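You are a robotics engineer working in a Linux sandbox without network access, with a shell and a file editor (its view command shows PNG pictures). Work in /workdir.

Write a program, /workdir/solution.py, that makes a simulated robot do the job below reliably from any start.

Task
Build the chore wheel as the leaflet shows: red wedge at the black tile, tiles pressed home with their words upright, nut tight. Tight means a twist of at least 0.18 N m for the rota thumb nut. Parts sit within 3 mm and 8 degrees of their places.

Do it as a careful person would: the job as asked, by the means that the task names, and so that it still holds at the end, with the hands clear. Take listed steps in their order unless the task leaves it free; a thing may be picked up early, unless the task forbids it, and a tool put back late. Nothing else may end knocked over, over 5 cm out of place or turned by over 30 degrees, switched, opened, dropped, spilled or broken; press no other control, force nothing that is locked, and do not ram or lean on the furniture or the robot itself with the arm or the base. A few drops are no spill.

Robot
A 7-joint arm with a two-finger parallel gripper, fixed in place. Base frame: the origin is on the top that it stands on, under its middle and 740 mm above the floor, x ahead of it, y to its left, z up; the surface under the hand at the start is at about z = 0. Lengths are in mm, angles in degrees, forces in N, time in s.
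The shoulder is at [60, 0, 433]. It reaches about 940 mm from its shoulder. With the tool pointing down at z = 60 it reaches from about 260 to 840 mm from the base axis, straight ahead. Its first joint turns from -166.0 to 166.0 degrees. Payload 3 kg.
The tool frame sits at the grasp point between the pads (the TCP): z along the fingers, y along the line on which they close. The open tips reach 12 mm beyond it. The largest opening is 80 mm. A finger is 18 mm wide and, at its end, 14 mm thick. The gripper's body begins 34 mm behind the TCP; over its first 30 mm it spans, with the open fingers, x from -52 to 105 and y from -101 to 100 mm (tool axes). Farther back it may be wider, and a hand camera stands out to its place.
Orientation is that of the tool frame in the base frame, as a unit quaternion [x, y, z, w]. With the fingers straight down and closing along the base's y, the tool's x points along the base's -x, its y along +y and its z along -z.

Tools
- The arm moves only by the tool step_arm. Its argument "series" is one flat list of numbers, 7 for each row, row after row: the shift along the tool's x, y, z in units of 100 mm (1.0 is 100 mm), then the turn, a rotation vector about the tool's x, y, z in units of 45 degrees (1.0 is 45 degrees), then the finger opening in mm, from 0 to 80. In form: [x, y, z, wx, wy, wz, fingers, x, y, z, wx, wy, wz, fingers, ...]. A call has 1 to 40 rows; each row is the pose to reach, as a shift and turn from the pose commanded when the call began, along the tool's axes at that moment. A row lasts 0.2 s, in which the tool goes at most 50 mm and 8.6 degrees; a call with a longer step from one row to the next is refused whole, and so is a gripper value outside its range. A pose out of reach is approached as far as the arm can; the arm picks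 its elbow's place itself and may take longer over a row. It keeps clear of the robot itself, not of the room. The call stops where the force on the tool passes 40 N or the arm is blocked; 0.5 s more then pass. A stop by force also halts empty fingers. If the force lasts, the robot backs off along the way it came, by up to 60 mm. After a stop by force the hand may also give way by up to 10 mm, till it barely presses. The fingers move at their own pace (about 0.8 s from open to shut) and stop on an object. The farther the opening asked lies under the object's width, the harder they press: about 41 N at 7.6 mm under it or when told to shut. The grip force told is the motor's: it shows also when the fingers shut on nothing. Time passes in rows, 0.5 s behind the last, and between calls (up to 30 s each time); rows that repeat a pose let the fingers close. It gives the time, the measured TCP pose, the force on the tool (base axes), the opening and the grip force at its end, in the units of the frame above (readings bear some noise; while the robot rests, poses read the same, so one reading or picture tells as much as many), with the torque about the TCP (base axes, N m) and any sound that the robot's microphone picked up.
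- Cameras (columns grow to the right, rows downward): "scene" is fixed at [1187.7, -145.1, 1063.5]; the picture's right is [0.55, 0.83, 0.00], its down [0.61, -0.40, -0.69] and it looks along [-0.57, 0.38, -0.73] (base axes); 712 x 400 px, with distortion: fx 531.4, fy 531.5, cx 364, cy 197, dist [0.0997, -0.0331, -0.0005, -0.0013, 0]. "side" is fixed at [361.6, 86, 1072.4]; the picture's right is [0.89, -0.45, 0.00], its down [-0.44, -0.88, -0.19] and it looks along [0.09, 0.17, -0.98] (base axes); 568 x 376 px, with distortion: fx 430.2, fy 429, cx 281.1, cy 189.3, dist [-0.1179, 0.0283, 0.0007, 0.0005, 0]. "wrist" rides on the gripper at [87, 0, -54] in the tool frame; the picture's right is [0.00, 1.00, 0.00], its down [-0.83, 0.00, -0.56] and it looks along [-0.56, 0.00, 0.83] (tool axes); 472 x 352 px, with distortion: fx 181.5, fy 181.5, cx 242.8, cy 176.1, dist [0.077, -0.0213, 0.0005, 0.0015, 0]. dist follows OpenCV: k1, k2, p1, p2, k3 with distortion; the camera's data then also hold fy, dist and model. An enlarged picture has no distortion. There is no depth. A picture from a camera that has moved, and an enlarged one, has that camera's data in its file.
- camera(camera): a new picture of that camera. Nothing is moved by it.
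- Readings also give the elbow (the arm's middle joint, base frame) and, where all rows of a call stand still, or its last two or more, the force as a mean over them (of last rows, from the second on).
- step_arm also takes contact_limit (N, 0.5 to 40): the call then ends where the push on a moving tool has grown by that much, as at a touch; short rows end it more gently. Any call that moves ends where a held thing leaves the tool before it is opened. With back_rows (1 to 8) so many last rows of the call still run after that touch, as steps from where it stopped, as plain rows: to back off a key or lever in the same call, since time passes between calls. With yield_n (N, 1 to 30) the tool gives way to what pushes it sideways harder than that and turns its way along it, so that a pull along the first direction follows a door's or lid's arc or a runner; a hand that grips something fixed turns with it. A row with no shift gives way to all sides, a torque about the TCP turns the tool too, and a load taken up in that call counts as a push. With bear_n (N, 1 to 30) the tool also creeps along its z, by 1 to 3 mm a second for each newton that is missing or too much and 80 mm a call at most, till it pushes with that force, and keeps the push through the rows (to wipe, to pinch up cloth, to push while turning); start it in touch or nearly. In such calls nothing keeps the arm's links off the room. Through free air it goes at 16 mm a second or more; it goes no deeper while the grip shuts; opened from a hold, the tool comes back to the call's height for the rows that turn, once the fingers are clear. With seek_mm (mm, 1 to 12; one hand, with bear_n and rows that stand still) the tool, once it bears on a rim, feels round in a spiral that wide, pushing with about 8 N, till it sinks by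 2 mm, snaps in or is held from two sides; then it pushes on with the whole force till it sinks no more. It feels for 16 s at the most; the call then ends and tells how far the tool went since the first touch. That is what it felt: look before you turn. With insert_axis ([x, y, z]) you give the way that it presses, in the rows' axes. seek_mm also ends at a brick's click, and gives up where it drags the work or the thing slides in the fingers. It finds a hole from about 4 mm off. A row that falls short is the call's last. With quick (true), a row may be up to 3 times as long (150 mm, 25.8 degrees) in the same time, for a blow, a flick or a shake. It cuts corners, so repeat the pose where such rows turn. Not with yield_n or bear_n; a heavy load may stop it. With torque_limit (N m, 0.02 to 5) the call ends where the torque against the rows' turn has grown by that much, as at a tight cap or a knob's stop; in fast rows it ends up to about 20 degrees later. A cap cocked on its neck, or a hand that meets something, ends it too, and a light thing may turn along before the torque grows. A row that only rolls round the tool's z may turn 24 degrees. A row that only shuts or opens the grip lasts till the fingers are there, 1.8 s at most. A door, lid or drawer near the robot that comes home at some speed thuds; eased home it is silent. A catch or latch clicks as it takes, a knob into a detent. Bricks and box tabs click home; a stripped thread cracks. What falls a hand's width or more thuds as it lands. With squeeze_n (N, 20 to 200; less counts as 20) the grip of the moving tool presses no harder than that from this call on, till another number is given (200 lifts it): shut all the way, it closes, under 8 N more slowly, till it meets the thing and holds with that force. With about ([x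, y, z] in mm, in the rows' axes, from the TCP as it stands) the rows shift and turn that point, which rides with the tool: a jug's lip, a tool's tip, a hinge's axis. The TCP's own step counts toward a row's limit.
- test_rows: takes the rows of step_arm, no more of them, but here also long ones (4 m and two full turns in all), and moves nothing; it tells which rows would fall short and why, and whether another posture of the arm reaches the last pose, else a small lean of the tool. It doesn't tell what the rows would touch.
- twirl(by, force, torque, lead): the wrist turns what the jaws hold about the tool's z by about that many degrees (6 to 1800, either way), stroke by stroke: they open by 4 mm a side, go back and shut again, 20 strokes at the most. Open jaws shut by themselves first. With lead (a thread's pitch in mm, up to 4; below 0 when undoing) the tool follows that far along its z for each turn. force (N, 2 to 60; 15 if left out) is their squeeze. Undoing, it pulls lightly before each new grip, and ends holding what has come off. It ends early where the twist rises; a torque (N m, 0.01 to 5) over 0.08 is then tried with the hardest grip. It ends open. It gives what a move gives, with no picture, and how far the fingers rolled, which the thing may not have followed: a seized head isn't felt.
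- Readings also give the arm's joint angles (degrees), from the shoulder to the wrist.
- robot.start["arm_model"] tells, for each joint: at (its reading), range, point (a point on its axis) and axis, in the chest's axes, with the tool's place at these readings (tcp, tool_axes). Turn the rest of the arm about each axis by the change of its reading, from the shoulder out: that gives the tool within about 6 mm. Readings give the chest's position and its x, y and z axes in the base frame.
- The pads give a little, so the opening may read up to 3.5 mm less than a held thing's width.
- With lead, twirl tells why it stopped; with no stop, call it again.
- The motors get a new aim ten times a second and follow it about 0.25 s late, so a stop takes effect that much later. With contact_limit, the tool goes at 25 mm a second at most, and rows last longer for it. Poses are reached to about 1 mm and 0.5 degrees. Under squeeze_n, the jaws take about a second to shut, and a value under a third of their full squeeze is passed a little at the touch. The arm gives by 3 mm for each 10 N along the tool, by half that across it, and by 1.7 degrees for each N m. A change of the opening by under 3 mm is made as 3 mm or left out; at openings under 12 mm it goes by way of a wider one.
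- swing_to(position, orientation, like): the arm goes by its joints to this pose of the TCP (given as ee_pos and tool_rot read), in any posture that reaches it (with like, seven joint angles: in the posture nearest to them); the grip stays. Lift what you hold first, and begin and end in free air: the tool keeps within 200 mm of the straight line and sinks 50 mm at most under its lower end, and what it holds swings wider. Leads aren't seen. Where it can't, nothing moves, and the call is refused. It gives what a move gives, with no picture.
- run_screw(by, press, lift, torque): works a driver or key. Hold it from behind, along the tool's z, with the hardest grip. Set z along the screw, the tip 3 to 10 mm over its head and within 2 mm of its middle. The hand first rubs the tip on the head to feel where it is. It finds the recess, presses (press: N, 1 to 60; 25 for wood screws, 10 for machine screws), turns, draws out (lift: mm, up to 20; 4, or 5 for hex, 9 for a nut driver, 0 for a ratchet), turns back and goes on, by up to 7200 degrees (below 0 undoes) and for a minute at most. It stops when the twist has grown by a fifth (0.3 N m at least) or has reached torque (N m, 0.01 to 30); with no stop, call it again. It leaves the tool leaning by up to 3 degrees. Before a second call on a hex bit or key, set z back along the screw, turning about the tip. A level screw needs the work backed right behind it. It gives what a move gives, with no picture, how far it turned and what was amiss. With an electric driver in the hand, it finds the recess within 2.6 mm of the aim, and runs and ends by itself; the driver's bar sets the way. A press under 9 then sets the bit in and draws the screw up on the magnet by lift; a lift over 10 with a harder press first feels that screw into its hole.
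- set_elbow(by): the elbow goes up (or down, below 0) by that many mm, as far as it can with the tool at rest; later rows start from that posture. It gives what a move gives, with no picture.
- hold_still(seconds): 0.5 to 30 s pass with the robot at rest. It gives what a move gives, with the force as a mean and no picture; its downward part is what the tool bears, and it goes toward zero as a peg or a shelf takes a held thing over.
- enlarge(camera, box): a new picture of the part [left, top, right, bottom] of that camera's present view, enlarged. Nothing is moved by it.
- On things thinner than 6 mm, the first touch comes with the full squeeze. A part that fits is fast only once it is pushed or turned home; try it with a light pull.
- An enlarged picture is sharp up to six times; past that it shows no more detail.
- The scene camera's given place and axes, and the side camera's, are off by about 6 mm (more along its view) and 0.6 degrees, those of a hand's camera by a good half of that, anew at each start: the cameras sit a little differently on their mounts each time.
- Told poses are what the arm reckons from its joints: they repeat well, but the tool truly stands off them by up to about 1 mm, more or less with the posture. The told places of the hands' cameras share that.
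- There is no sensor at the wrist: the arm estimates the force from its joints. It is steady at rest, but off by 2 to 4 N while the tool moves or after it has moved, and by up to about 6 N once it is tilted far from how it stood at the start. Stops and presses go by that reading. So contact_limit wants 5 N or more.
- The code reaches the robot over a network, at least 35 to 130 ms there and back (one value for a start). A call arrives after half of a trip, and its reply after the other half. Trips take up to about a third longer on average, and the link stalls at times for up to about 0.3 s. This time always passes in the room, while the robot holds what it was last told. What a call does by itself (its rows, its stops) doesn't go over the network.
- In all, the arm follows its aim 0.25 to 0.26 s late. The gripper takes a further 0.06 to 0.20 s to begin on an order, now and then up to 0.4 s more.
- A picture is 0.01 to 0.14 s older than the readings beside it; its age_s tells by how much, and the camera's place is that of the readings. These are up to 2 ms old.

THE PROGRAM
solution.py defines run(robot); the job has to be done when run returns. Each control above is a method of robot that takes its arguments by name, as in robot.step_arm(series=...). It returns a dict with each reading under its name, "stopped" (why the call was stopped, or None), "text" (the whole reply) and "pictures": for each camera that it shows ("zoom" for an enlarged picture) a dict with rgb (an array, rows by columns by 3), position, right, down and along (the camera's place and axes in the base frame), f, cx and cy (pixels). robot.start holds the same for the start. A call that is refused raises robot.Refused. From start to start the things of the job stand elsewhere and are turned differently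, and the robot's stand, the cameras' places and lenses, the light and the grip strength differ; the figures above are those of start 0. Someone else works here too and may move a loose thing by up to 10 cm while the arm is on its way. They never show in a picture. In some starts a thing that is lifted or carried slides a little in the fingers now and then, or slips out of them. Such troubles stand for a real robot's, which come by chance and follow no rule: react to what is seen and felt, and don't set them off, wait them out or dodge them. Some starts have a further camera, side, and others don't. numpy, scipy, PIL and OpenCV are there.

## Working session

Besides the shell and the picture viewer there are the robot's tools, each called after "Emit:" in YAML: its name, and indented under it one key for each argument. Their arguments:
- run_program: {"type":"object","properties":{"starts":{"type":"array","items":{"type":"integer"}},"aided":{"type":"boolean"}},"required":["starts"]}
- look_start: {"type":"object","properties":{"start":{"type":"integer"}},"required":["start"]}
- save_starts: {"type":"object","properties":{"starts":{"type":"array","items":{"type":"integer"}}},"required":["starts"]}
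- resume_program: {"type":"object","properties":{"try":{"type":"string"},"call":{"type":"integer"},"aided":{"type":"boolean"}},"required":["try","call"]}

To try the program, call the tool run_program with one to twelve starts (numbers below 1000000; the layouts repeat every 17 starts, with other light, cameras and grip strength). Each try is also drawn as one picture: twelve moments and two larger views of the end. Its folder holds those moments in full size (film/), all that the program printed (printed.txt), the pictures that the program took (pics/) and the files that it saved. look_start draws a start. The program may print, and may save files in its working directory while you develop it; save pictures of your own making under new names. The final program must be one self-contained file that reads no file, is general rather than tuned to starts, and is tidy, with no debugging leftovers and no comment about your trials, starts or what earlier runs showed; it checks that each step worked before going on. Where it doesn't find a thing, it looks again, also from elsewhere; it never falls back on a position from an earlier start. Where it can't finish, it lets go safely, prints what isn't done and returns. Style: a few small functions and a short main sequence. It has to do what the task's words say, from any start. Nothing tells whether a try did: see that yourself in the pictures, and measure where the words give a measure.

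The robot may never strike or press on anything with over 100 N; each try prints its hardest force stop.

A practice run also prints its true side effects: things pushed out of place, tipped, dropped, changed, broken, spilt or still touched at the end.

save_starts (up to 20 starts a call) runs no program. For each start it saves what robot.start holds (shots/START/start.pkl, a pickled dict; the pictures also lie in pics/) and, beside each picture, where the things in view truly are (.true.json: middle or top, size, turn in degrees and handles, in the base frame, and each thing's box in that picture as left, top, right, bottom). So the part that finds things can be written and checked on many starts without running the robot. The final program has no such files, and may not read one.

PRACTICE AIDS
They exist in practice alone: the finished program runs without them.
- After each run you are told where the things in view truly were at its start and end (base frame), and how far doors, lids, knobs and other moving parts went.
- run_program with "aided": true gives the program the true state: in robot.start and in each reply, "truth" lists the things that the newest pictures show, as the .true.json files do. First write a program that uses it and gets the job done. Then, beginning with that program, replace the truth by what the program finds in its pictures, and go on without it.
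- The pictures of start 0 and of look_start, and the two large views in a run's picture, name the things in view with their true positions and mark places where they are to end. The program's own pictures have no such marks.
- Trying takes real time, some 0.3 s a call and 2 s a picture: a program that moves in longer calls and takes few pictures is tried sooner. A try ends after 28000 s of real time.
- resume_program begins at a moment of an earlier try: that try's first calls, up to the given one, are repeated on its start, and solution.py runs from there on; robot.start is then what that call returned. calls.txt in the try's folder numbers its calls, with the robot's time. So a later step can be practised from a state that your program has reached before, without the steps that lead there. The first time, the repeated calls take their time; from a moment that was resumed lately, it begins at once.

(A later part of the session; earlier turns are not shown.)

Emit:
run_program:
  starts: [4]
  aided: true

```text
start 4: the program crashed; ended at 162 s after 104 calls; force stops 0; side effects: none; picture: runs/009_start4/film.png
truly, at the start (base frame, mm): rota board middle [392.0, 310.0, 41.0], turned -1.0 degrees; nylon spacer middle [183.0, 237.0, 9.0], turned -177.0 degrees; rota disc middle [108.0, 361.0, 23.0], turned 3.0 degrees; hub cap middle [47.0, 230.0, 17.0], turned -177.0 degrees; red room wedge middle [635.0, 239.0, 17.0], turned 0.0 degrees; yellow room wedge middle [635.0, 401.0, 17.0], turned 0.0 degrees; blue room wedge middle [635.0, 320.0, 17.0], turned 0.0 degrees; rota thumb nut middle [115.0, 234.0, 12.0], turned -177.0 degrees; black bins tile middle [745.0, 234.0, 13.0], turned 90.0 degrees; green floors tile middle [745.0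, 406.0, 13.0], turned 90.0 degrees; purple bath tile middle [745.0, 320.0, 13.0], turned 90.0 degrees; chore wheel leaflet middle [438.0, 614.0, 133.0], turned 2.0 degrees; grey piece tray middle [675.0, 320.0, 6.0], turned 0.0 degrees; grey disc tray middle [110.0, 316.0, 6.0], turned 3.0 degrees; blue network plug middle [718.0, 497.0, 7.0], turned -157.0 degrees
truly, at the end (base frame, mm): rota board middle [392.0, 310.0, 41.0], turned -1.0 degrees; nylon spacer middle [360.0, 304.0, 23.0], turned 125.0 degrees; rota disc middle [108.0, 361.0, 23.0], turned 3.0 degrees; hub cap middle [47.0, 230.0, 17.0], turned -177.0 degrees; red room wedge middle [635.0, 240.0, 17.0], turned 0.0 degrees; yellow room wedge middle [635.0, 402.0, 17.0], turned 0.0 degrees; blue room wedge middle [635.0, 321.0, 17.0], turned 0.0 degrees; rota thumb nut middle [115.0, 234.0, 12.0], turned -177.0 degrees; black bins tile middle [393.0, 385.0, 30.0], turned -2.0 degrees; green floors tile middle [485.0, 219.0, 27.0], turned 0.0 degrees; purple bath tile middle [297.0, 220.0, 30.0], turned -1.0 degrees; grey disc tray middle [110.0, 316.0, 6.0], turned 3.0 degrees; chore wheel leaflet middle [438.0, 614.0, 133.0], turned 2.0 degrees; grey piece tray middle [675.0, 321.0, 6.0], turned 0.0 degrees; blue network plug middle [718.0, 497.0, 7.0], turned -157.0 degrees
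1 -2.45  0.02 -1.88  0.93  1.35] [-4.7, -5.2, 17.2] []
   press None [-0.95 -2.08 -0.58 -1.96  1.01  1.34] [-8.7, -7.8, 29.9] []
[14]  held [ 1.46  0.75 -1.09  1.64 -0.91  3.04] 0.8
[15]green tile result [-0.76 -2.66  0.44 -0.42  0.31  0.94] 0.8948361056500191
black tile grasp 2.62 [723.87  18.86  24.   180.  ] 0.0 56
[16]black tile seen [743.37 232.37   3.07  -0.05  -0.04  90.34] 0.8090350898588932
 feel None
 grip 55.1 35.8 [-0.6, -0.2, 3.0]
[17]  held [-4.35 -1.76  2.8  -0.02 -2.52  0.09] 0.71
black tile goal 2.75 [507.57  49.25  40.93  89.07] 2.4349091393433056
[18]  held [ 0.2   0.75 -0.56 -0.    0.49 -0.21] 0.79
[19]  board [-0.42 -2.18  1.35 -0.2   0.51  0.37] 0.81
   above None [ 0.19 -0.17  8.67  0.23 -0.07  0.12] [0.3, -0.6, 0.3] []
   feel None [ 0.27 -0.16  2.47  0.23 -0.07  0.12] [0.5, -0.4, 3.7] []
[20]  held [ 0.28 -0.14  0.89 -0.04 -0.88  0.06] 0.72
   down stopped in row 1: the force on the tool changed by as much a [ 0.4  -0.01  1.56  1.11 -0.04  0.06] [0.3, 0.1, 1.4] []
   press None [ 1.02  1.23  1.33  0.71 -0.12  0.06] [-3.4, -0.6, 15.7] []
   press None [ 1.37  2.23  0.25  0.95 -0.21 -0.26] [-1.7, -2.4, 20.6] []
[21]  held [ 1.18  0.88 -2.53 -0.19  2.95 -0.01] 0.76
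[22]black tile result [ 0.   -3.32  1.47 -9.82  0.81 -1.06] 0.5899986089967212
spacer grasp 2.18 [267.02  62.57  19.97  78.  ] 42.0 40
[23]spacer seen [ 182.91  238.19    4.44   -0.      0.   -177.  ] 0.9433185579527134
 feel None
 grip 37.8 35.9 [0.0, -1.1, 0.0]
[24]  held [-0.41  0.9   0.37  0.38  0.43  0.  ] 0.86
spacer goal 2.73 [440.14  41.04  34.51  -0.71] 41.47251988084066
Traceback (most recent call last):
  File "solution.py", line 712, in run
    job.pick(name); job.place(name)
                    ~~~~~~~~~^^^^^^
  File "solution.py", line 652, in place
    self.travel(tool(part.entry + (30 if part.period == 360 else 15), out))
    ~~~~~~~~~~~^^^^^^^^^^^^^^^^^^^^^^^^^^^^^^^^^^^^^^^^^^^^^^^^^^^^^^^^^^^^
  File "solution.py", line 522, in travel
    self.arm.go(self.route(self.arm.aim, goal, height))
    ~~~~~~~~~~~^^^^^^^^^^^^^^^^^^^^^^^^^^^^^^^^^^^^^^^^
  File "solution.py", line 450, in go
    raise Trouble(stopped or "the arm fell short")
<run_path>.Trouble: stopped in row 19: the held thing left the tool; the commanded pose is now the measured one
```

```bash
cd /workdir; d=$(ls -d runs/* | tail -1); cat $d/printed.txt | head -70
```

```text
[1]calib [ 0.79 -0.8   0.01 -0.3  -0.02  0.82  0.25 -0.78 -5.11  0.03 -0.03 -0.76] 0.8270506065854852
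purple tile grasp 2.01 [756.06  25.04  24.   180.  ] 0.0 56
[2]purple tile seen [744.17 318.53   3.85  -0.01   0.03  90.28] 0.6873709309180946
 feel None
 grip 55.1 36.0 [-0.2, 0.6, -0.3]
[3]  held [-4.52 -1.44  2.6  -0.18 -1.83 -0.36] 0.69
purple tile goal 0.92 [320.13  42.23  41.44  89.52] 2.0480518035077617
[4]  held [-0.34  0.71  1.3  -0.09 -0.18 -0.18] 0.79
[5]  board [-0.62  1.87 -1.11  0.3  -0.25  0.2 ] 0.7
   above None [ 0.07  0.24  8.26 -0.13 -0.21 -0.18] [0.1, -0.5, -1.1] []
   feel stopped in row 5: the force on the tool changed by as much a [ 0.21  0.27  2.37 -0.05 -0.13 -0.18] [-0.4, 1.3, -0.8] []
[6]  held [-0.15 -0.68 -0.58 -0.13  0.31  0.08] 0.79
   down stopped in row 2: the force on the tool changed by as much a [ 0.69  0.34  2.81 -0.51  0.33 -0.11] [0.1, 1.4, -0.1] []
   press None [ 1.44  0.84  1.68 -0.76  0.24 -0.27] [-1.3, 0.2, 8.7] []
   press None [ 1.25  1.64  0.21 -0.51  0.16 -0.1 ] [-1.4, 1.1, 23.2] []
[7]  held [-0.74 -0.06 -2.57  0.02  6.62  0.15] 0.77
[8]purple tile result [ -1.07  -4.46   3.54 -19.56   0.58  -1.96] 0.8294844799614891
green tile grasp 2.49 [796.28  30.66  26.12 180.  ] 19.999999999999993 56
[9]green tile seen [743.86 404.37   3.35   0.07   0.1   90.2 ] 0.7318315934237288
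 feel None
 grip 55.1 35.3 [-0.1, -0.7, 1.5]
[10]  held [-2.22 -0.48  0.9   0.6  -1.84  0.51] 0.71
green tile goal 5.36 [478.93  27.33  42.94  90.19] 21.980366271754164
[11]  held [ 0.43  0.13  0.93 -0.37 -0.35 -0.47] 0.8
[12]  board [-0.53 -0.54 -0.53  0.07 -0.45 -0.81] 0.55
   above None [ 0.57 -0.21  9.09 -0.09  0.13 -0.09] [-0.9, -1.1, -0.2] []
   feel None [ 0.44 -0.24  2.8   0.32  0.04 -0.16] [-0.2, -1.8, 1.8] []
[13]  held [ 2.03  0.81 -1.8  -0.46  2.05 -0.77] 0.82
   seek clock: 98.7
ee_pos: [485.2, 219.7, 40.7]
tool_rot: [-0.693,  [-0.91 -2.38  0.02 -1.72  0.93  1.35] [0.2, -1.2, 0.3] ['heard: snap']
   down None [-0.91 -2.38  0.02 -1.72  0.93  1.35] [-0.7, -2.0, 2.7] []
   press None [-0.91 -2.45  0.02 -1.88  0.93  1.35] [-4.7, -5.2, 17.2] []
   press None [-0.95 -2.08 -0.58 -1.96  1.01  1.34] [-8.7, -7.8, 29.9] []
[14]  held [ 1.46  0.75 -1.09  1.64 -0.91  3.04] 0.8
[15]green tile result [-0.76 -2.66  0.44 -0.42  0.31  0.94] 0.8948361056500191
black tile grasp 2.62 [723.87  18.86  24.   180.  ] 0.0 56
[16]black tile seen [743.37 232.37   3.07  -0.05  -0.04  90.34] 0.8090350898588932
 feel None
 grip 55.1 35.8 [-0.6, -0.2, 3.0]
[17]  held [-4.35 -1.76  2.8  -0.02 -2.52  0.09] 0.71
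black tile goal 2.75 [507.57  49.25  40.93  89.07] 2.4349091393433056
[18]  held [ 0.2   0.75 -0.56 -0.    0.49 -0.21] 0.79
[19]  board [-0.42 -2.18  1.35 -0.2   0.51  0.37] 0.81
   above None [ 0.19 -0.17  8.67  0.23 -0.07  0.12] [0.3, -0.6, 0.3] []
   feel None [ 0.27 -0.16  2.47  0.23 -0.07  0.12] [0.5, -0.4, 3.7] []
[20]  held [ 0.28 -0.14  0.89 -0.04 -0.88  0.06] 0.72
   down stopped in row 1: the force on the tool changed by as much a [ 0.4  -0.01  1.56  1.11 -0.04  0.06] [0.3, 0.1, 1.4] []
   press None [ 1.02  1.23  1.33  0.71 -0.12  0.06] [-3.4, -0.6, 15.7] []
   press None [ 1.37  2.23  0.25  0.95 -0.21 -0.26] [-1.7, -2.4, 20.6] []
[21]  held [ 1.18  0.88 -2.53 -0.19  2.95 -0.01] 0.76
[22]black tile result [ 0.   -3.32  1.47 -9.82  0.81 -1.06] 0.5899986089967212
spacer grasp 2.18 [267.02  62.57  19.97  78.  ] 42.0 40
[23]spacer seen [ 182.91  238.19    4.44   -0.      0.   -177.  ] 0.9433185579527134
 feel None
 grip 37.8 35.9 [0.0, -1.1, 0.0]
[24]  held [-0.41  0.9   0.37  0.38  0.43  0.  ] 0.86
spacer goal 2.73 [440.14  41.04  34.51  -0.71] 41.47251988084066
Traceback (most recent call last):
  File "solution.py", line 712, in run
    job.pick(name); job.place(name)
                    ~~~~~~~~~^^^^^^
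  File "solution.py", line 652, in place
    self.travel(tool(part.entry + (30 if part.period == 360 else 15), out))
    ~~~~~~~~~~~^^^^^^^^^^^^^^^^^^^^^^^^^^^^^^^^^^^^^^^^^^^^^^^^^^^^^^^^^^^^
  File "solution.py", line 522, in travel
```

```bash
cd /workdir && cat build.sh && wc -l src/* && cat src/a_geom.py src/a2_parts.py
```

```text
cd /workdir; cat src/a_geom.py src/a2_parts.py src/b_vision.py $(ls src/b2_*.py 2>/dev/null) src/c_arm.py src/d_job.py ${1:-src/z_dev.py} > solution.py; python3 -c "import solution"
   50 src/a2_parts.py
  218 src/a_geom.py
  101 src/b_vision.py
  103 src/c_arm.py
  211 src/d_job.py
   29 src/z_dev.py
  712 total
"""Builds the chore wheel: tiles, spacer, disc, wedges, hub cap and thumb nut, in that order.

Poses are 4 x 4 matrices in the base frame (mm, degrees). A part's own frame lies in the
middle of its underside, z up; the board's lies under its stud, a wedge's on the wheel's axis.
"""
import cv2
import numpy as np
from numpy.linalg import inv, norm
from scipy.spatial.transform import Rotation


class Trouble(Exception):
    """A step did not go as it should."""


# ---------------------------------------------------------------- poses

def frame(place=(0, 0, 0), axes=np.eye(3)):
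    pose = np.eye(4)
    pose[:3, :3], pose[:3, 3] = axes, place
    return pose


def at(x=0, y=0, z=0, yaw=0):
    return frame((x, y, z), Rotation.from_euler("z", yaw, degrees=True).as_matrix())


def twist(six):
    """The pose for a shift and a rotation vector."""
    return frame(six[:3], Rotation.from_rotvec(six[3:], degrees=True).as_matrix())


def untwist(pose):
    return np.r_[pose[:3, 3], Rotation.from_matrix(pose[:3, :3]).as_rotvec(degrees=True)]


def tool_at(place, yaw, lean=0):
    """The tool pointing down; it leans, with its camera on the upper side, towards yaw."""
    return frame(place, Rotation.from_euler("ZY", [yaw, 180 + lean], degrees=True).as_matrix())


def apply(pose, points):
    return points @ pose[:3, :3].T + pose[:3, 3]


def between(a, b, share):
    return a @ twist(untwist(inv(a) @ b) * share)


def gap(a, b):
    """Distance and angle between two poses."""
    six = untwist(inv(a) @ b)
    return norm(six[:3]), norm(six[3:])


def wrap(angle, period=360):
    return (angle + period / 2) % period - period / 2


def yaw_of(pose):
    return np.degrees(np.arctan2(-pose[0, 1], pose[1, 1]))


def tilt_of(pose):
    return np.degrees(np.arccos(min(1, abs(pose[2, 2]))))


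# ---------------------------------------------------------------- shapes

def circle(radius, x=0, y=0, corners=36):
    angles = np.arange(corners) * 2 * np.pi / corners
    return np.c_[x + radius * np.cos(angles), y + radius * np.sin(angles)]


def oblong(width, depth, x=0, y=0, rounding=0):
    signs = np.array([[1, 1], [-1, 1], [-1, -1], [1, -1]])
    corners = signs * [width / 2 - rounding, depth / 2 - rounding] + [x, y]
    if not rounding:
        return corners
    ring = circle(rounding, corners=12)
    return np.array([corners[k] + ring[(3 * k + j) % 12] for k in range(4) for j in range(4)])


def side_normals(outline):
    sides = np.roll(outline, -1, 0) - outline
    return np.c_[sides[:, 1], -sides[:, 0], np.zeros(len(sides))] / norm(sides, axis=1)[:, None]


class Shape:
    """Convex prisms, and points along the edges that a camera can see of them.

    An edge point holds its place, its direction, the normals of the two faces that meet
    there, and whether it shows while both of them face the camera.
    """

    def __init__(self):
        self.solids, self.edges = [], np.zeros((0, 13))

    def solid(self, outline, low, high):
        normals = side_normals(outline)
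        self.solids.append((np.vstack([normals, [0, 0, 1], [0, 0, -1]]),
                            np.r_[(normals[:, :2] * outline).sum(1), high, -low]))
        return self

    def line(self, a, b, face, other, step, crease=False):
        count = max(1, round(norm(b - a) / step))
        points = a + (np.arange(count)[:, None] + 0.5) / count * (b - a)
        rest = np.r_[(b - a) / norm(b - a), face, other, crease]
        self.edges = np.vstack([self.edges, np.c_[points, np.tile(rest, (count, 1))]])

    def rim(self, outline, z, up, step=2, hole=False, crease=False):
        normals = side_normals(outline) * (-1 if hole else 1)
        for a, b, normal in zip(outline, np.roll(outline, -1, 0), normals):
            self.line(np.r_[a, z], np.r_[b, z], normal, [0, 0, up], step, crease)
        return self

    def prism(self, outline, low, high, step=2, crease=True):
        normals = side_normals(outline)
        for k, corner in enumerate(outline):
            self.line(np.r_[corner, low], np.r_[corner, high], normals[k], normals[k - 1], step)
        self.rim(outline, high, 1, step, crease=crease).rim(outline, low, -1, step)
        return self.solid(outline, low, high)

    def add(self, other, pose):
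        for normals, offsets in other.solids:
            normals = normals @ pose[:3, :3].T
            self.solids.append((normals, offsets + normals @ pose[:3, 3]))
        vectors = [other.edges[:, k:k + 3] @ pose[:3, :3].T for k in (3, 6, 9)]
        moved = np.column_stack([apply(pose, other.edges[:, :3]), *vectors, other.edges[:, 12]])
        self.edges = np.vstack([self.edges, moved])
        return self

    def distance(self, points):
        """About how far the nearest of the points is from the shape; below 0 inside it."""
        return min((points @ normals.T - offsets).max(1).min() for normals, offsets in self.solids)

    def hides(self, points, eye, margin):
        hidden = np.zeros(len(points), bool)
        for normals, offsets in self.solids:
            slope = (eye - points) @ normals.T
            cut = (offsets + margin - points @ normals.T) / np.where(abs(slope) < 1e-9, 1e-9, slope)
            enters = np.where(slope <= -1e-9, cut, 0).max(1).clip(0)
            hidden |= enters < np.where(slope > -1e-9, cut, 1).min(1).clip(None, 1)
        return hidden

    def edges_seen_from(self, eye):
        sight = eye - self.edges[:, :3]
        first, second = ((sight * self.edges[:, k:k + 3]).sum(1) > 0 for k in (6, 9))
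        edges = self.edges[(first ^ second) | (first & second & (self.edges[:, 12] > 0))]
        return edges[~self.hides(edges[:, :3], eye, -0.3)]


BOARD_TOP, SOCKET_TOP, STUD_TOP = 18, 24, 82
SOCKETS = {"purple tile": (-94, -70), "green tile": (94, -70), "black tile": (0, 97)}
KNOB_RADIUS = 35.5


def board_shape():
    shape = Shape().prism(oblong(263.4, 243.4, 0, 20, 14), 0, BOARD_TOP, 7, crease=False)
    for x, y in SOCKETS.values():
        for outline, hole in ((oblong(62.1, 30, x, y), False), (oblong(57.3, 25.5, x, y), True)):
            shape.rim(outline, SOCKET_TOP, 1, 3, hole).rim(outline, BOARD_TOP, -1, 3, hole)
        for side in (-1, 1):
            shape.solid(oblong(62.1, 2.25, x, y + side * 13.875), BOARD_TOP, SOCKET_TOP)
            shape.solid(oblong(2.4, 30, x + side * 29.85, y), BOARD_TOP, SOCKET_TOP)
    return shape.prism(circle(3.75, corners=24), BOARD_TOP, STUD_TOP - 0.5, 1.5, crease=False)


def disc_shape():
    shape = Shape().rim(circle(70, corners=72), 11.3, 1, 6, crease=True)
    shape.rim(circle(70, corners=72), 0, -1, 6).solid(circle(70), 0, 5.8)
    shape.rim(circle(66.2, corners=72), 11.3, 1, 6, hole=True, crease=True)
    for yaw in (0, 120, 240):
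        shape.prism(oblong(3, 52, 0, -40) @ at(yaw=yaw)[:2, :2].T, 5.8, 11.2, 3)
    shape.prism(circle(14.05, corners=24), 5.8, 38.2)
    return shape.rim(circle(4.25, corners=16), 38.2, 1, hole=True, crease=True)


def wedge_shape():
    angles = np.radians(np.linspace(31.3, 148.7, 13))
    outline = np.vstack([65.55 * np.c_[np.cos(angles), np.sin(angles)], [-22.8, 14.85], [22.8, 14.85]])
    return Shape().prism(outline, 0, 10).prism(circle(6.6, 0, KNOB_RADIUS, 20), 10, 26)


def round_shape(radius, height, hole=0):
    shape = Shape().prism(circle(radius), 0, height)
    return shape.rim(circle(hole, corners=24), height, 1, hole=True, crease=True) if hole else shape


def hand_boxes(opening):
    """Fingers, palm, back plate, camera and wrist: width, depth, x, y, low, high in tool axes."""
    fingers = [box for side in (-1, 1) for box in (
        (18, 14.5, 0, side * (opening / 2 + 7.25), -6, 12),
        (20, 14, 0, side * (opening / 2 + 14), -14, -6),
        (21, 16, 0, side * (opening / 2 + 19), -34, -14))]
    return fingers + [(42, 200, 0, 0, -55, -34), (62, 204, 0, 0, -130, -55), (24, 38, -40, 0, -98, -58),
                      (36, 26, 87, 0, -74, -36), (92, 92, 0, 0, -290, -130)]


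def hand_points(opening):
    grids = []
    for width, depth, x, y, low, high in hand_boxes(opening):
        spans = (x - width / 2, x + width / 2), (y - depth / 2, y + depth / 2), (low, high)
        step = 4.5 if width < 22 else 12 if low > -140 else 40
        ticks = [np.linspace(a, b, int((b - a) / step) + 2) for a, b in spans]
        grids.append(np.stack(np.meshgrid(*ticks), -1).reshape(-1, 3))
    return np.vstack(grids)


def hand_shape(opening):
    shape = Shape()
    for width, depth, x, y, low, high in hand_boxes(opening)[:7]:
        shape.solid(oblong(width, depth, x, y), low, high)
    return shape


SHOULDER = np.array([60, 0])
STAND = Shape().solid(oblong(347, 347, -26.5, 43.5), 68, 100).solid(circle(72, *SHOULDER, 16), 100, 500)


# ---------------------------------------------------------------- the kit

class Part:
    """seat: its place on the board; entry: how far above that it begins to fit;
    tips: how high above its underside the finger tips stay; grips: (yaw, width) pairs;
    period: the turn after which it is the same again, 0 for any."""

    def __init__(self, shape, seat, entry, tips, grips, period=360, handle=(0, 0)):
        self.shape, self.seat, self.entry, self.tips = shape, seat, entry, tips
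        self.grips, self.period, self.handle = grips, period, handle

    def corners(self, margin=0):
        points = self.shape.edges[:, :3]
        spans = zip(points.min(0) - margin, points.max(0) + margin)
        return np.stack(np.meshgrid(*spans), -1).reshape(-1, 3)


def all_round(width, step=15):
    return [(yaw, width) for yaw in range(0, 360, step)]


def tile(name):
    return Part(Shape().prism(oblong(56, 24), 0, 18), at(*SOCKETS[name], BOARD_TOP), 6, 8,
                [(0, 56), (180, 56), (90, 24), (270, 24)][::1])


def wedge(yaw):
    return Part(wedge_shape(), at(z=33.8, yaw=yaw), 5.5, 12, [(90, 13), (270, 13), (0, 13), (180, 13)], handle=(0, KNOB_RADIUS))


def tile(name):
    return Part(Shape().prism(oblong(56, 24), 0, 18), at(*SOCKETS[name], BOARD_TOP), 6, 8,
                [(90, 56), (270, 56), (0, 24), (180, 24)])


BOARD = board_shape()
PARTS = {
    "purple tile": tile("purple tile"),
    "green tile": tile("green tile"),
    "black tile": tile("black tile"),
    "spacer": Part(round_shape(20.1, 10, 4.35), at(z=BOARD_TOP), 64, 1.5, all_round(40), 0),
    "disc": Part(disc_shape(), at(z=28), 54, 20, all_round(28, 30), 120),
    "blue wedge": wedge(120),
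    "yellow wedge": wedge(-120),
    "red wedge": wedge(0),
    "cap": Part(round_shape(21.5, 26, 4.4), at(z=44), 38, 17.5, all_round(43), 0),
    "nut": Part(round_shape(14.8, 16), at(z=70), 12, 2.5, all_round(30), 0),
}
```

```bash
cd /workdir && cat src/b_vision.py src/c_arm.py
```

```text
# ---------------------------------------------------------------- pictures

class View:
    """A picture with its camera."""

    def __init__(self, picture, hand=None):
        self.picture, self.rgb, self.hand = picture, picture["rgb"], hand
        self.pose = frame(picture["position"], np.array([picture[k] for k in ("right", "down", "along")]).T)
        smooth = cv2.GaussianBlur(16 * np.sqrt(self.rgb.astype(np.float32) + 4), (0, 0), 1)
        self.slopes = [cv2.Sobel(smooth, cv2.CV_32F, k, 1 - k) / 8 for k in (1, 0)]

    def pixels(self, points, pose=np.eye(4)):
        return project(self.picture, apply(inv(self.pose) @ pose, points))

    def shows(self, pixels, border=4):
        return ((pixels > border) & (pixels < np.array(self.rgb.shape[1::-1]) - 1 - border)).all(-1)

    def match_edges(self, shape, pose, blockers, reach):
        """For the visible edge points, the likeliest edge of the picture within about reach mm."""
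        eye = inv(pose) @ self.pose[:, 3]
        edges = shape.edges_seen_from(eye[:3])
        edges = edges[self.shows(self.pixels(edges[:, :3], pose))]
        for other, place in list(blockers) + ([self.hand] if self.hand else []):
            local = inv(place) @ pose
            edges = edges[~other.hides(apply(local, edges[:, :3]), (local @ eye)[:3], 0.7)]
        if len(edges) < 5:
            return None
        points = edges[:, :3]
        here = self.pixels(points, pose)
        along = self.pixels(points + 0.1 * edges[:, 3:6], pose) - here
        across = along[:, ::-1] * [1, -1] / (norm(along, axis=1)[:, None] + 1e-9)
        scale = self.picture["f"] / norm(points - eye[:3], axis=1)
        spread = np.maximum(reach * scale, 1.5)[:, None]
        half = int(min(2 * spread.max(), 70)) + 2
        steps = np.arange(-half, half + 1)
        probes = here[:, None] + steps[:, None] * across[:, None]
        strength = norm(sum(sample(self.slopes[k], probes) * across[:, None, k, None] for k in (0, 1)), axis=2)
        before, middle, after = strength[:, :-2], strength[:, 1:-1], strength[:, 2:]
        merit = (middle >= before) * (middle > after) * middle ** 2 / (middle ** 2 + 30)
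        merit = merit * np.exp(-0.5 * (steps[1:-1] / spread) ** 2)
        best = np.arange(len(points)), merit.argmax(1)
        fine = 0.5 * (before - after)[best] / ((before - 2 * middle + after)[best] - 1e-9)
        found = here + across * (steps[1:-1][best[1]] + fine.clip(-0.5, 0.5))[:, None]
        return points, found, across / np.hypot(0.15 * scale, 0.3)[:, None], merit[best]


def project(picture, points):
    """Pixels of points given in the camera's axes; far off the picture for those out of its sight."""
    x, y = (points[..., k] / np.maximum(points[..., 2], 1e-3) for k in (0, 1))
    square = x * x + y * y
    k1, k2, p1, p2, k3 = picture.get("dist", np.zeros(5))
    gain = 1 + k1 * square + k2 * square ** 2 + k3 * square ** 3
    u = x * gain + 2 * p1 * x * y + p2 * (square + 2 * x * x)
    v = y * gain + 2 * p2 * x * y + p1 * (square + 2 * y * y)
    pixels = np.stack([picture["f"] * u + picture["cx"], picture.get("fy", picture["f"]) * v + picture["cy"]], -1)
    return np.where((square < 2.9)[..., None], pixels, 3000 * np.sign(np.stack([x, y], -1)))


def sample(image, pixels):
    return cv2.remap(image, pixels.astype(np.float32), None, cv2.INTER_LINEAR, borderMode=cv2.BORDER_REPLICATE)


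def fit(views, shape, poses_for, spreads, blockers=(), reaches=(3, 2, 1.2, 0.8, 0.5, 0.4)):
    """The parameters that lay the shape's edges on those of the pictures, and how well they lie.

    poses_for gives the shape's pose for each view; spreads say how far each parameter may stray.
    """
    spreads = np.asarray(spreads, float)
    values, support = np.zeros(len(spreads)), 0
    for reach in reaches:
        matches = [view.match_edges(shape, pose, blockers, reach) for view, pose in zip(views, poses_for(values))]
        if not any(matches):
            return values, 0

        def misses(trial):
            return np.concatenate([((view.pixels(m[0], pose) - m[1]) * m[2]).sum(1)
                                   for view, pose, m in zip(views, poses_for(trial), matches) if m])

        merit = np.concatenate([m[3] for m in matches if m])
        miss = misses(values)
        slope = np.array([(misses(values + nudge) - miss) * 1e3 for nudge in 1e-3 * np.eye(len(values))]).T
        change = np.zeros(len(values))
        for _ in range(6):
            weight = merit / (1 + ((miss + slope @ change) / max(2.5 * reach, 1)) ** 2)
            change = -np.linalg.solve(slope.T @ (slope * weight[:, None]) + np.diag(spreads ** -2),
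                                      slope.T @ (weight * miss) + values / spreads ** 2)
        values, support = values + change, merit.mean()
    return values, support


def refine(views, shape, guess, spreads, pivot=None, blockers=(), **options):
    """The shape's pose near the guess; it may shift along and turn about the pivot's axes."""
    pivot = guess if pivot is None else pivot

    def moved(six):
        return pivot @ twist(six) @ inv(pivot) @ guess

    six, support = fit(views, shape, lambda six: [moved(six)] * len(views), spreads, blockers, **options)
    return moved(six), support


# ---------------------------------------------------------------- the arm

def polar(pose):
    """Radius, bearing and height about the shoulder, and the tool's yaw within the wrist's range."""
    x, y = pose[:2, 3] - SHOULDER
    bearing = np.degrees(np.arctan2(y, x))
    return np.array([np.hypot(x, y), bearing, pose[2, 3], bearing + 45 + wrap(yaw_of(pose) - bearing - 45)])


def straight(a, b, step=30):
    distance, angle = gap(a, b)
    count = int(max(distance / step, angle / 7)) + 1
    return [between(a, b, k / count) for k in range(1, count + 1)]


def arc(a, b, bulge=0):
    """An eased way round the robot's base from a to b."""
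    start, end = polar(a), polar(b)
    leans = [frame(axes=(at(yaw=-yaw_of(pose)) @ pose)[:3, :3]) for pose in (a, b)]
    turn = abs(end[3] - start[3]) + gap(*leans)[1]
    count = int(max(gap(a, b)[0] / 24, turn / 5.2)) + 2
    way = []
    for time in np.arange(1, count + 1) / count:
        share = time - 0.4 * np.sin(2 * np.pi * time) / (2 * np.pi)
        radius, bearing, height, yaw = start + share * (end - start)
        radius += bulge * np.sin(np.pi * share)
        x, y = SHOULDER + radius * at(yaw=bearing)[:2, 0]
        way.append(at(x, y, height, yaw) @ between(*leans, share))
    return way


class Arm:
    """Moves in the base frame, and pictures of the hand's camera."""

    def __init__(self, robot):
        self.robot, self.opening, self.mount = robot, 80, np.eye(4)
        self.read(robot.start)
        self.aim = self.pose
        self.lens = robot.start["pictures"]["wrist"]
        self.camera = inv(self.pose) @ View(self.lens).pose

    def read(self, reply):
        self.reply, self.width = reply, reply["width"]
        self.pose = frame(reply["ee_pos"], Rotation.from_quat(reply["tool_rot"]).as_matrix())

    def rows(self, way):
        scale = np.array([100, 100, 100, 45, 45, 45])
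        return [float(v) for pose in way for v in (*untwist(inv(self.aim) @ pose) / scale, self.opening)]

    def reaches(self, way):
        kept = way[2:-1:3] + way[-1:]
        kept = kept[::-1][::len(kept) // 41 + 1][::-1]
        try:
            return "every row is in reach" in self.robot.test_rows(series=self.rows(kept))["text"]
        except self.robot.Refused:
            return False

    def follow(self, way, settle=3, **options):
        """Runs through the poses and lets the arm settle; tells why it stopped early, if it did."""
        poses = []
        for pose in way:
            poses += straight(poses[-1] if poses else self.aim, pose, 45)
        poses += poses[-1:] * settle
        while poses:
            count = next((k for k, pose in enumerate(poses[:40]) if gap(self.aim, pose)[1] > 160), 40)
            part, poses = poses[:count], poses[count:]
            self.read(self.robot.step_arm(series=self.rows(part), **options))
            if self.reply["stopped"] or "bear_n" in options or gap(self.pose, part[-1])[0] > 15:
                self.aim = self.pose
                return self.reply["stopped"]
            self.aim = part[-1]
        if norm(self.reply["force"]) < 6 and settle:
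            self.aim = between(self.aim, self.pose, 0.35)
        return None

    def go(self, way, **options):
        stopped = self.follow(way, **options)
        if stopped or gap(self.pose, way[-1])[0] > 6:
            raise Trouble(stopped or "the arm fell short")

    def feel(self, target, step=3, limit=7):
        """Goes straight to the target, slowly, and stops at a touch."""
        return self.follow(straight(self.aim, target, step), settle=0, contact_limit=limit)

    def grip(self, opening, **options):
        self.opening = float(opening)
        self.follow([self.aim], settle=1, **options)

    def look(self, points=None, box=None):
        """An enlarged picture of the hand's camera that takes in the points, or the box."""
        size = np.array(self.lens["rgb"].shape[1::-1])
        if points is not None:
            pixels = project(self.lens, apply(inv(self.pose @ self.camera @ self.mount), points))
            low, high = pixels.min(0).clip(0, size), pixels.max(0).clip(0, size)
            half = size * np.clip(((high - low) / size).max(), 1 / 6, 0.8) / 2
            middle = ((low + high) / 2).clip(half, size - half)
            box = [*(middle - half), *(middle + half)]
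        picture = self.robot.enlarge(camera="wrist", box=[int(v) for v in box])["pictures"]["zoom"]
        view = View(picture, (hand_shape(self.width), self.pose))
        view.pose = view.pose @ self.mount
        return view
```

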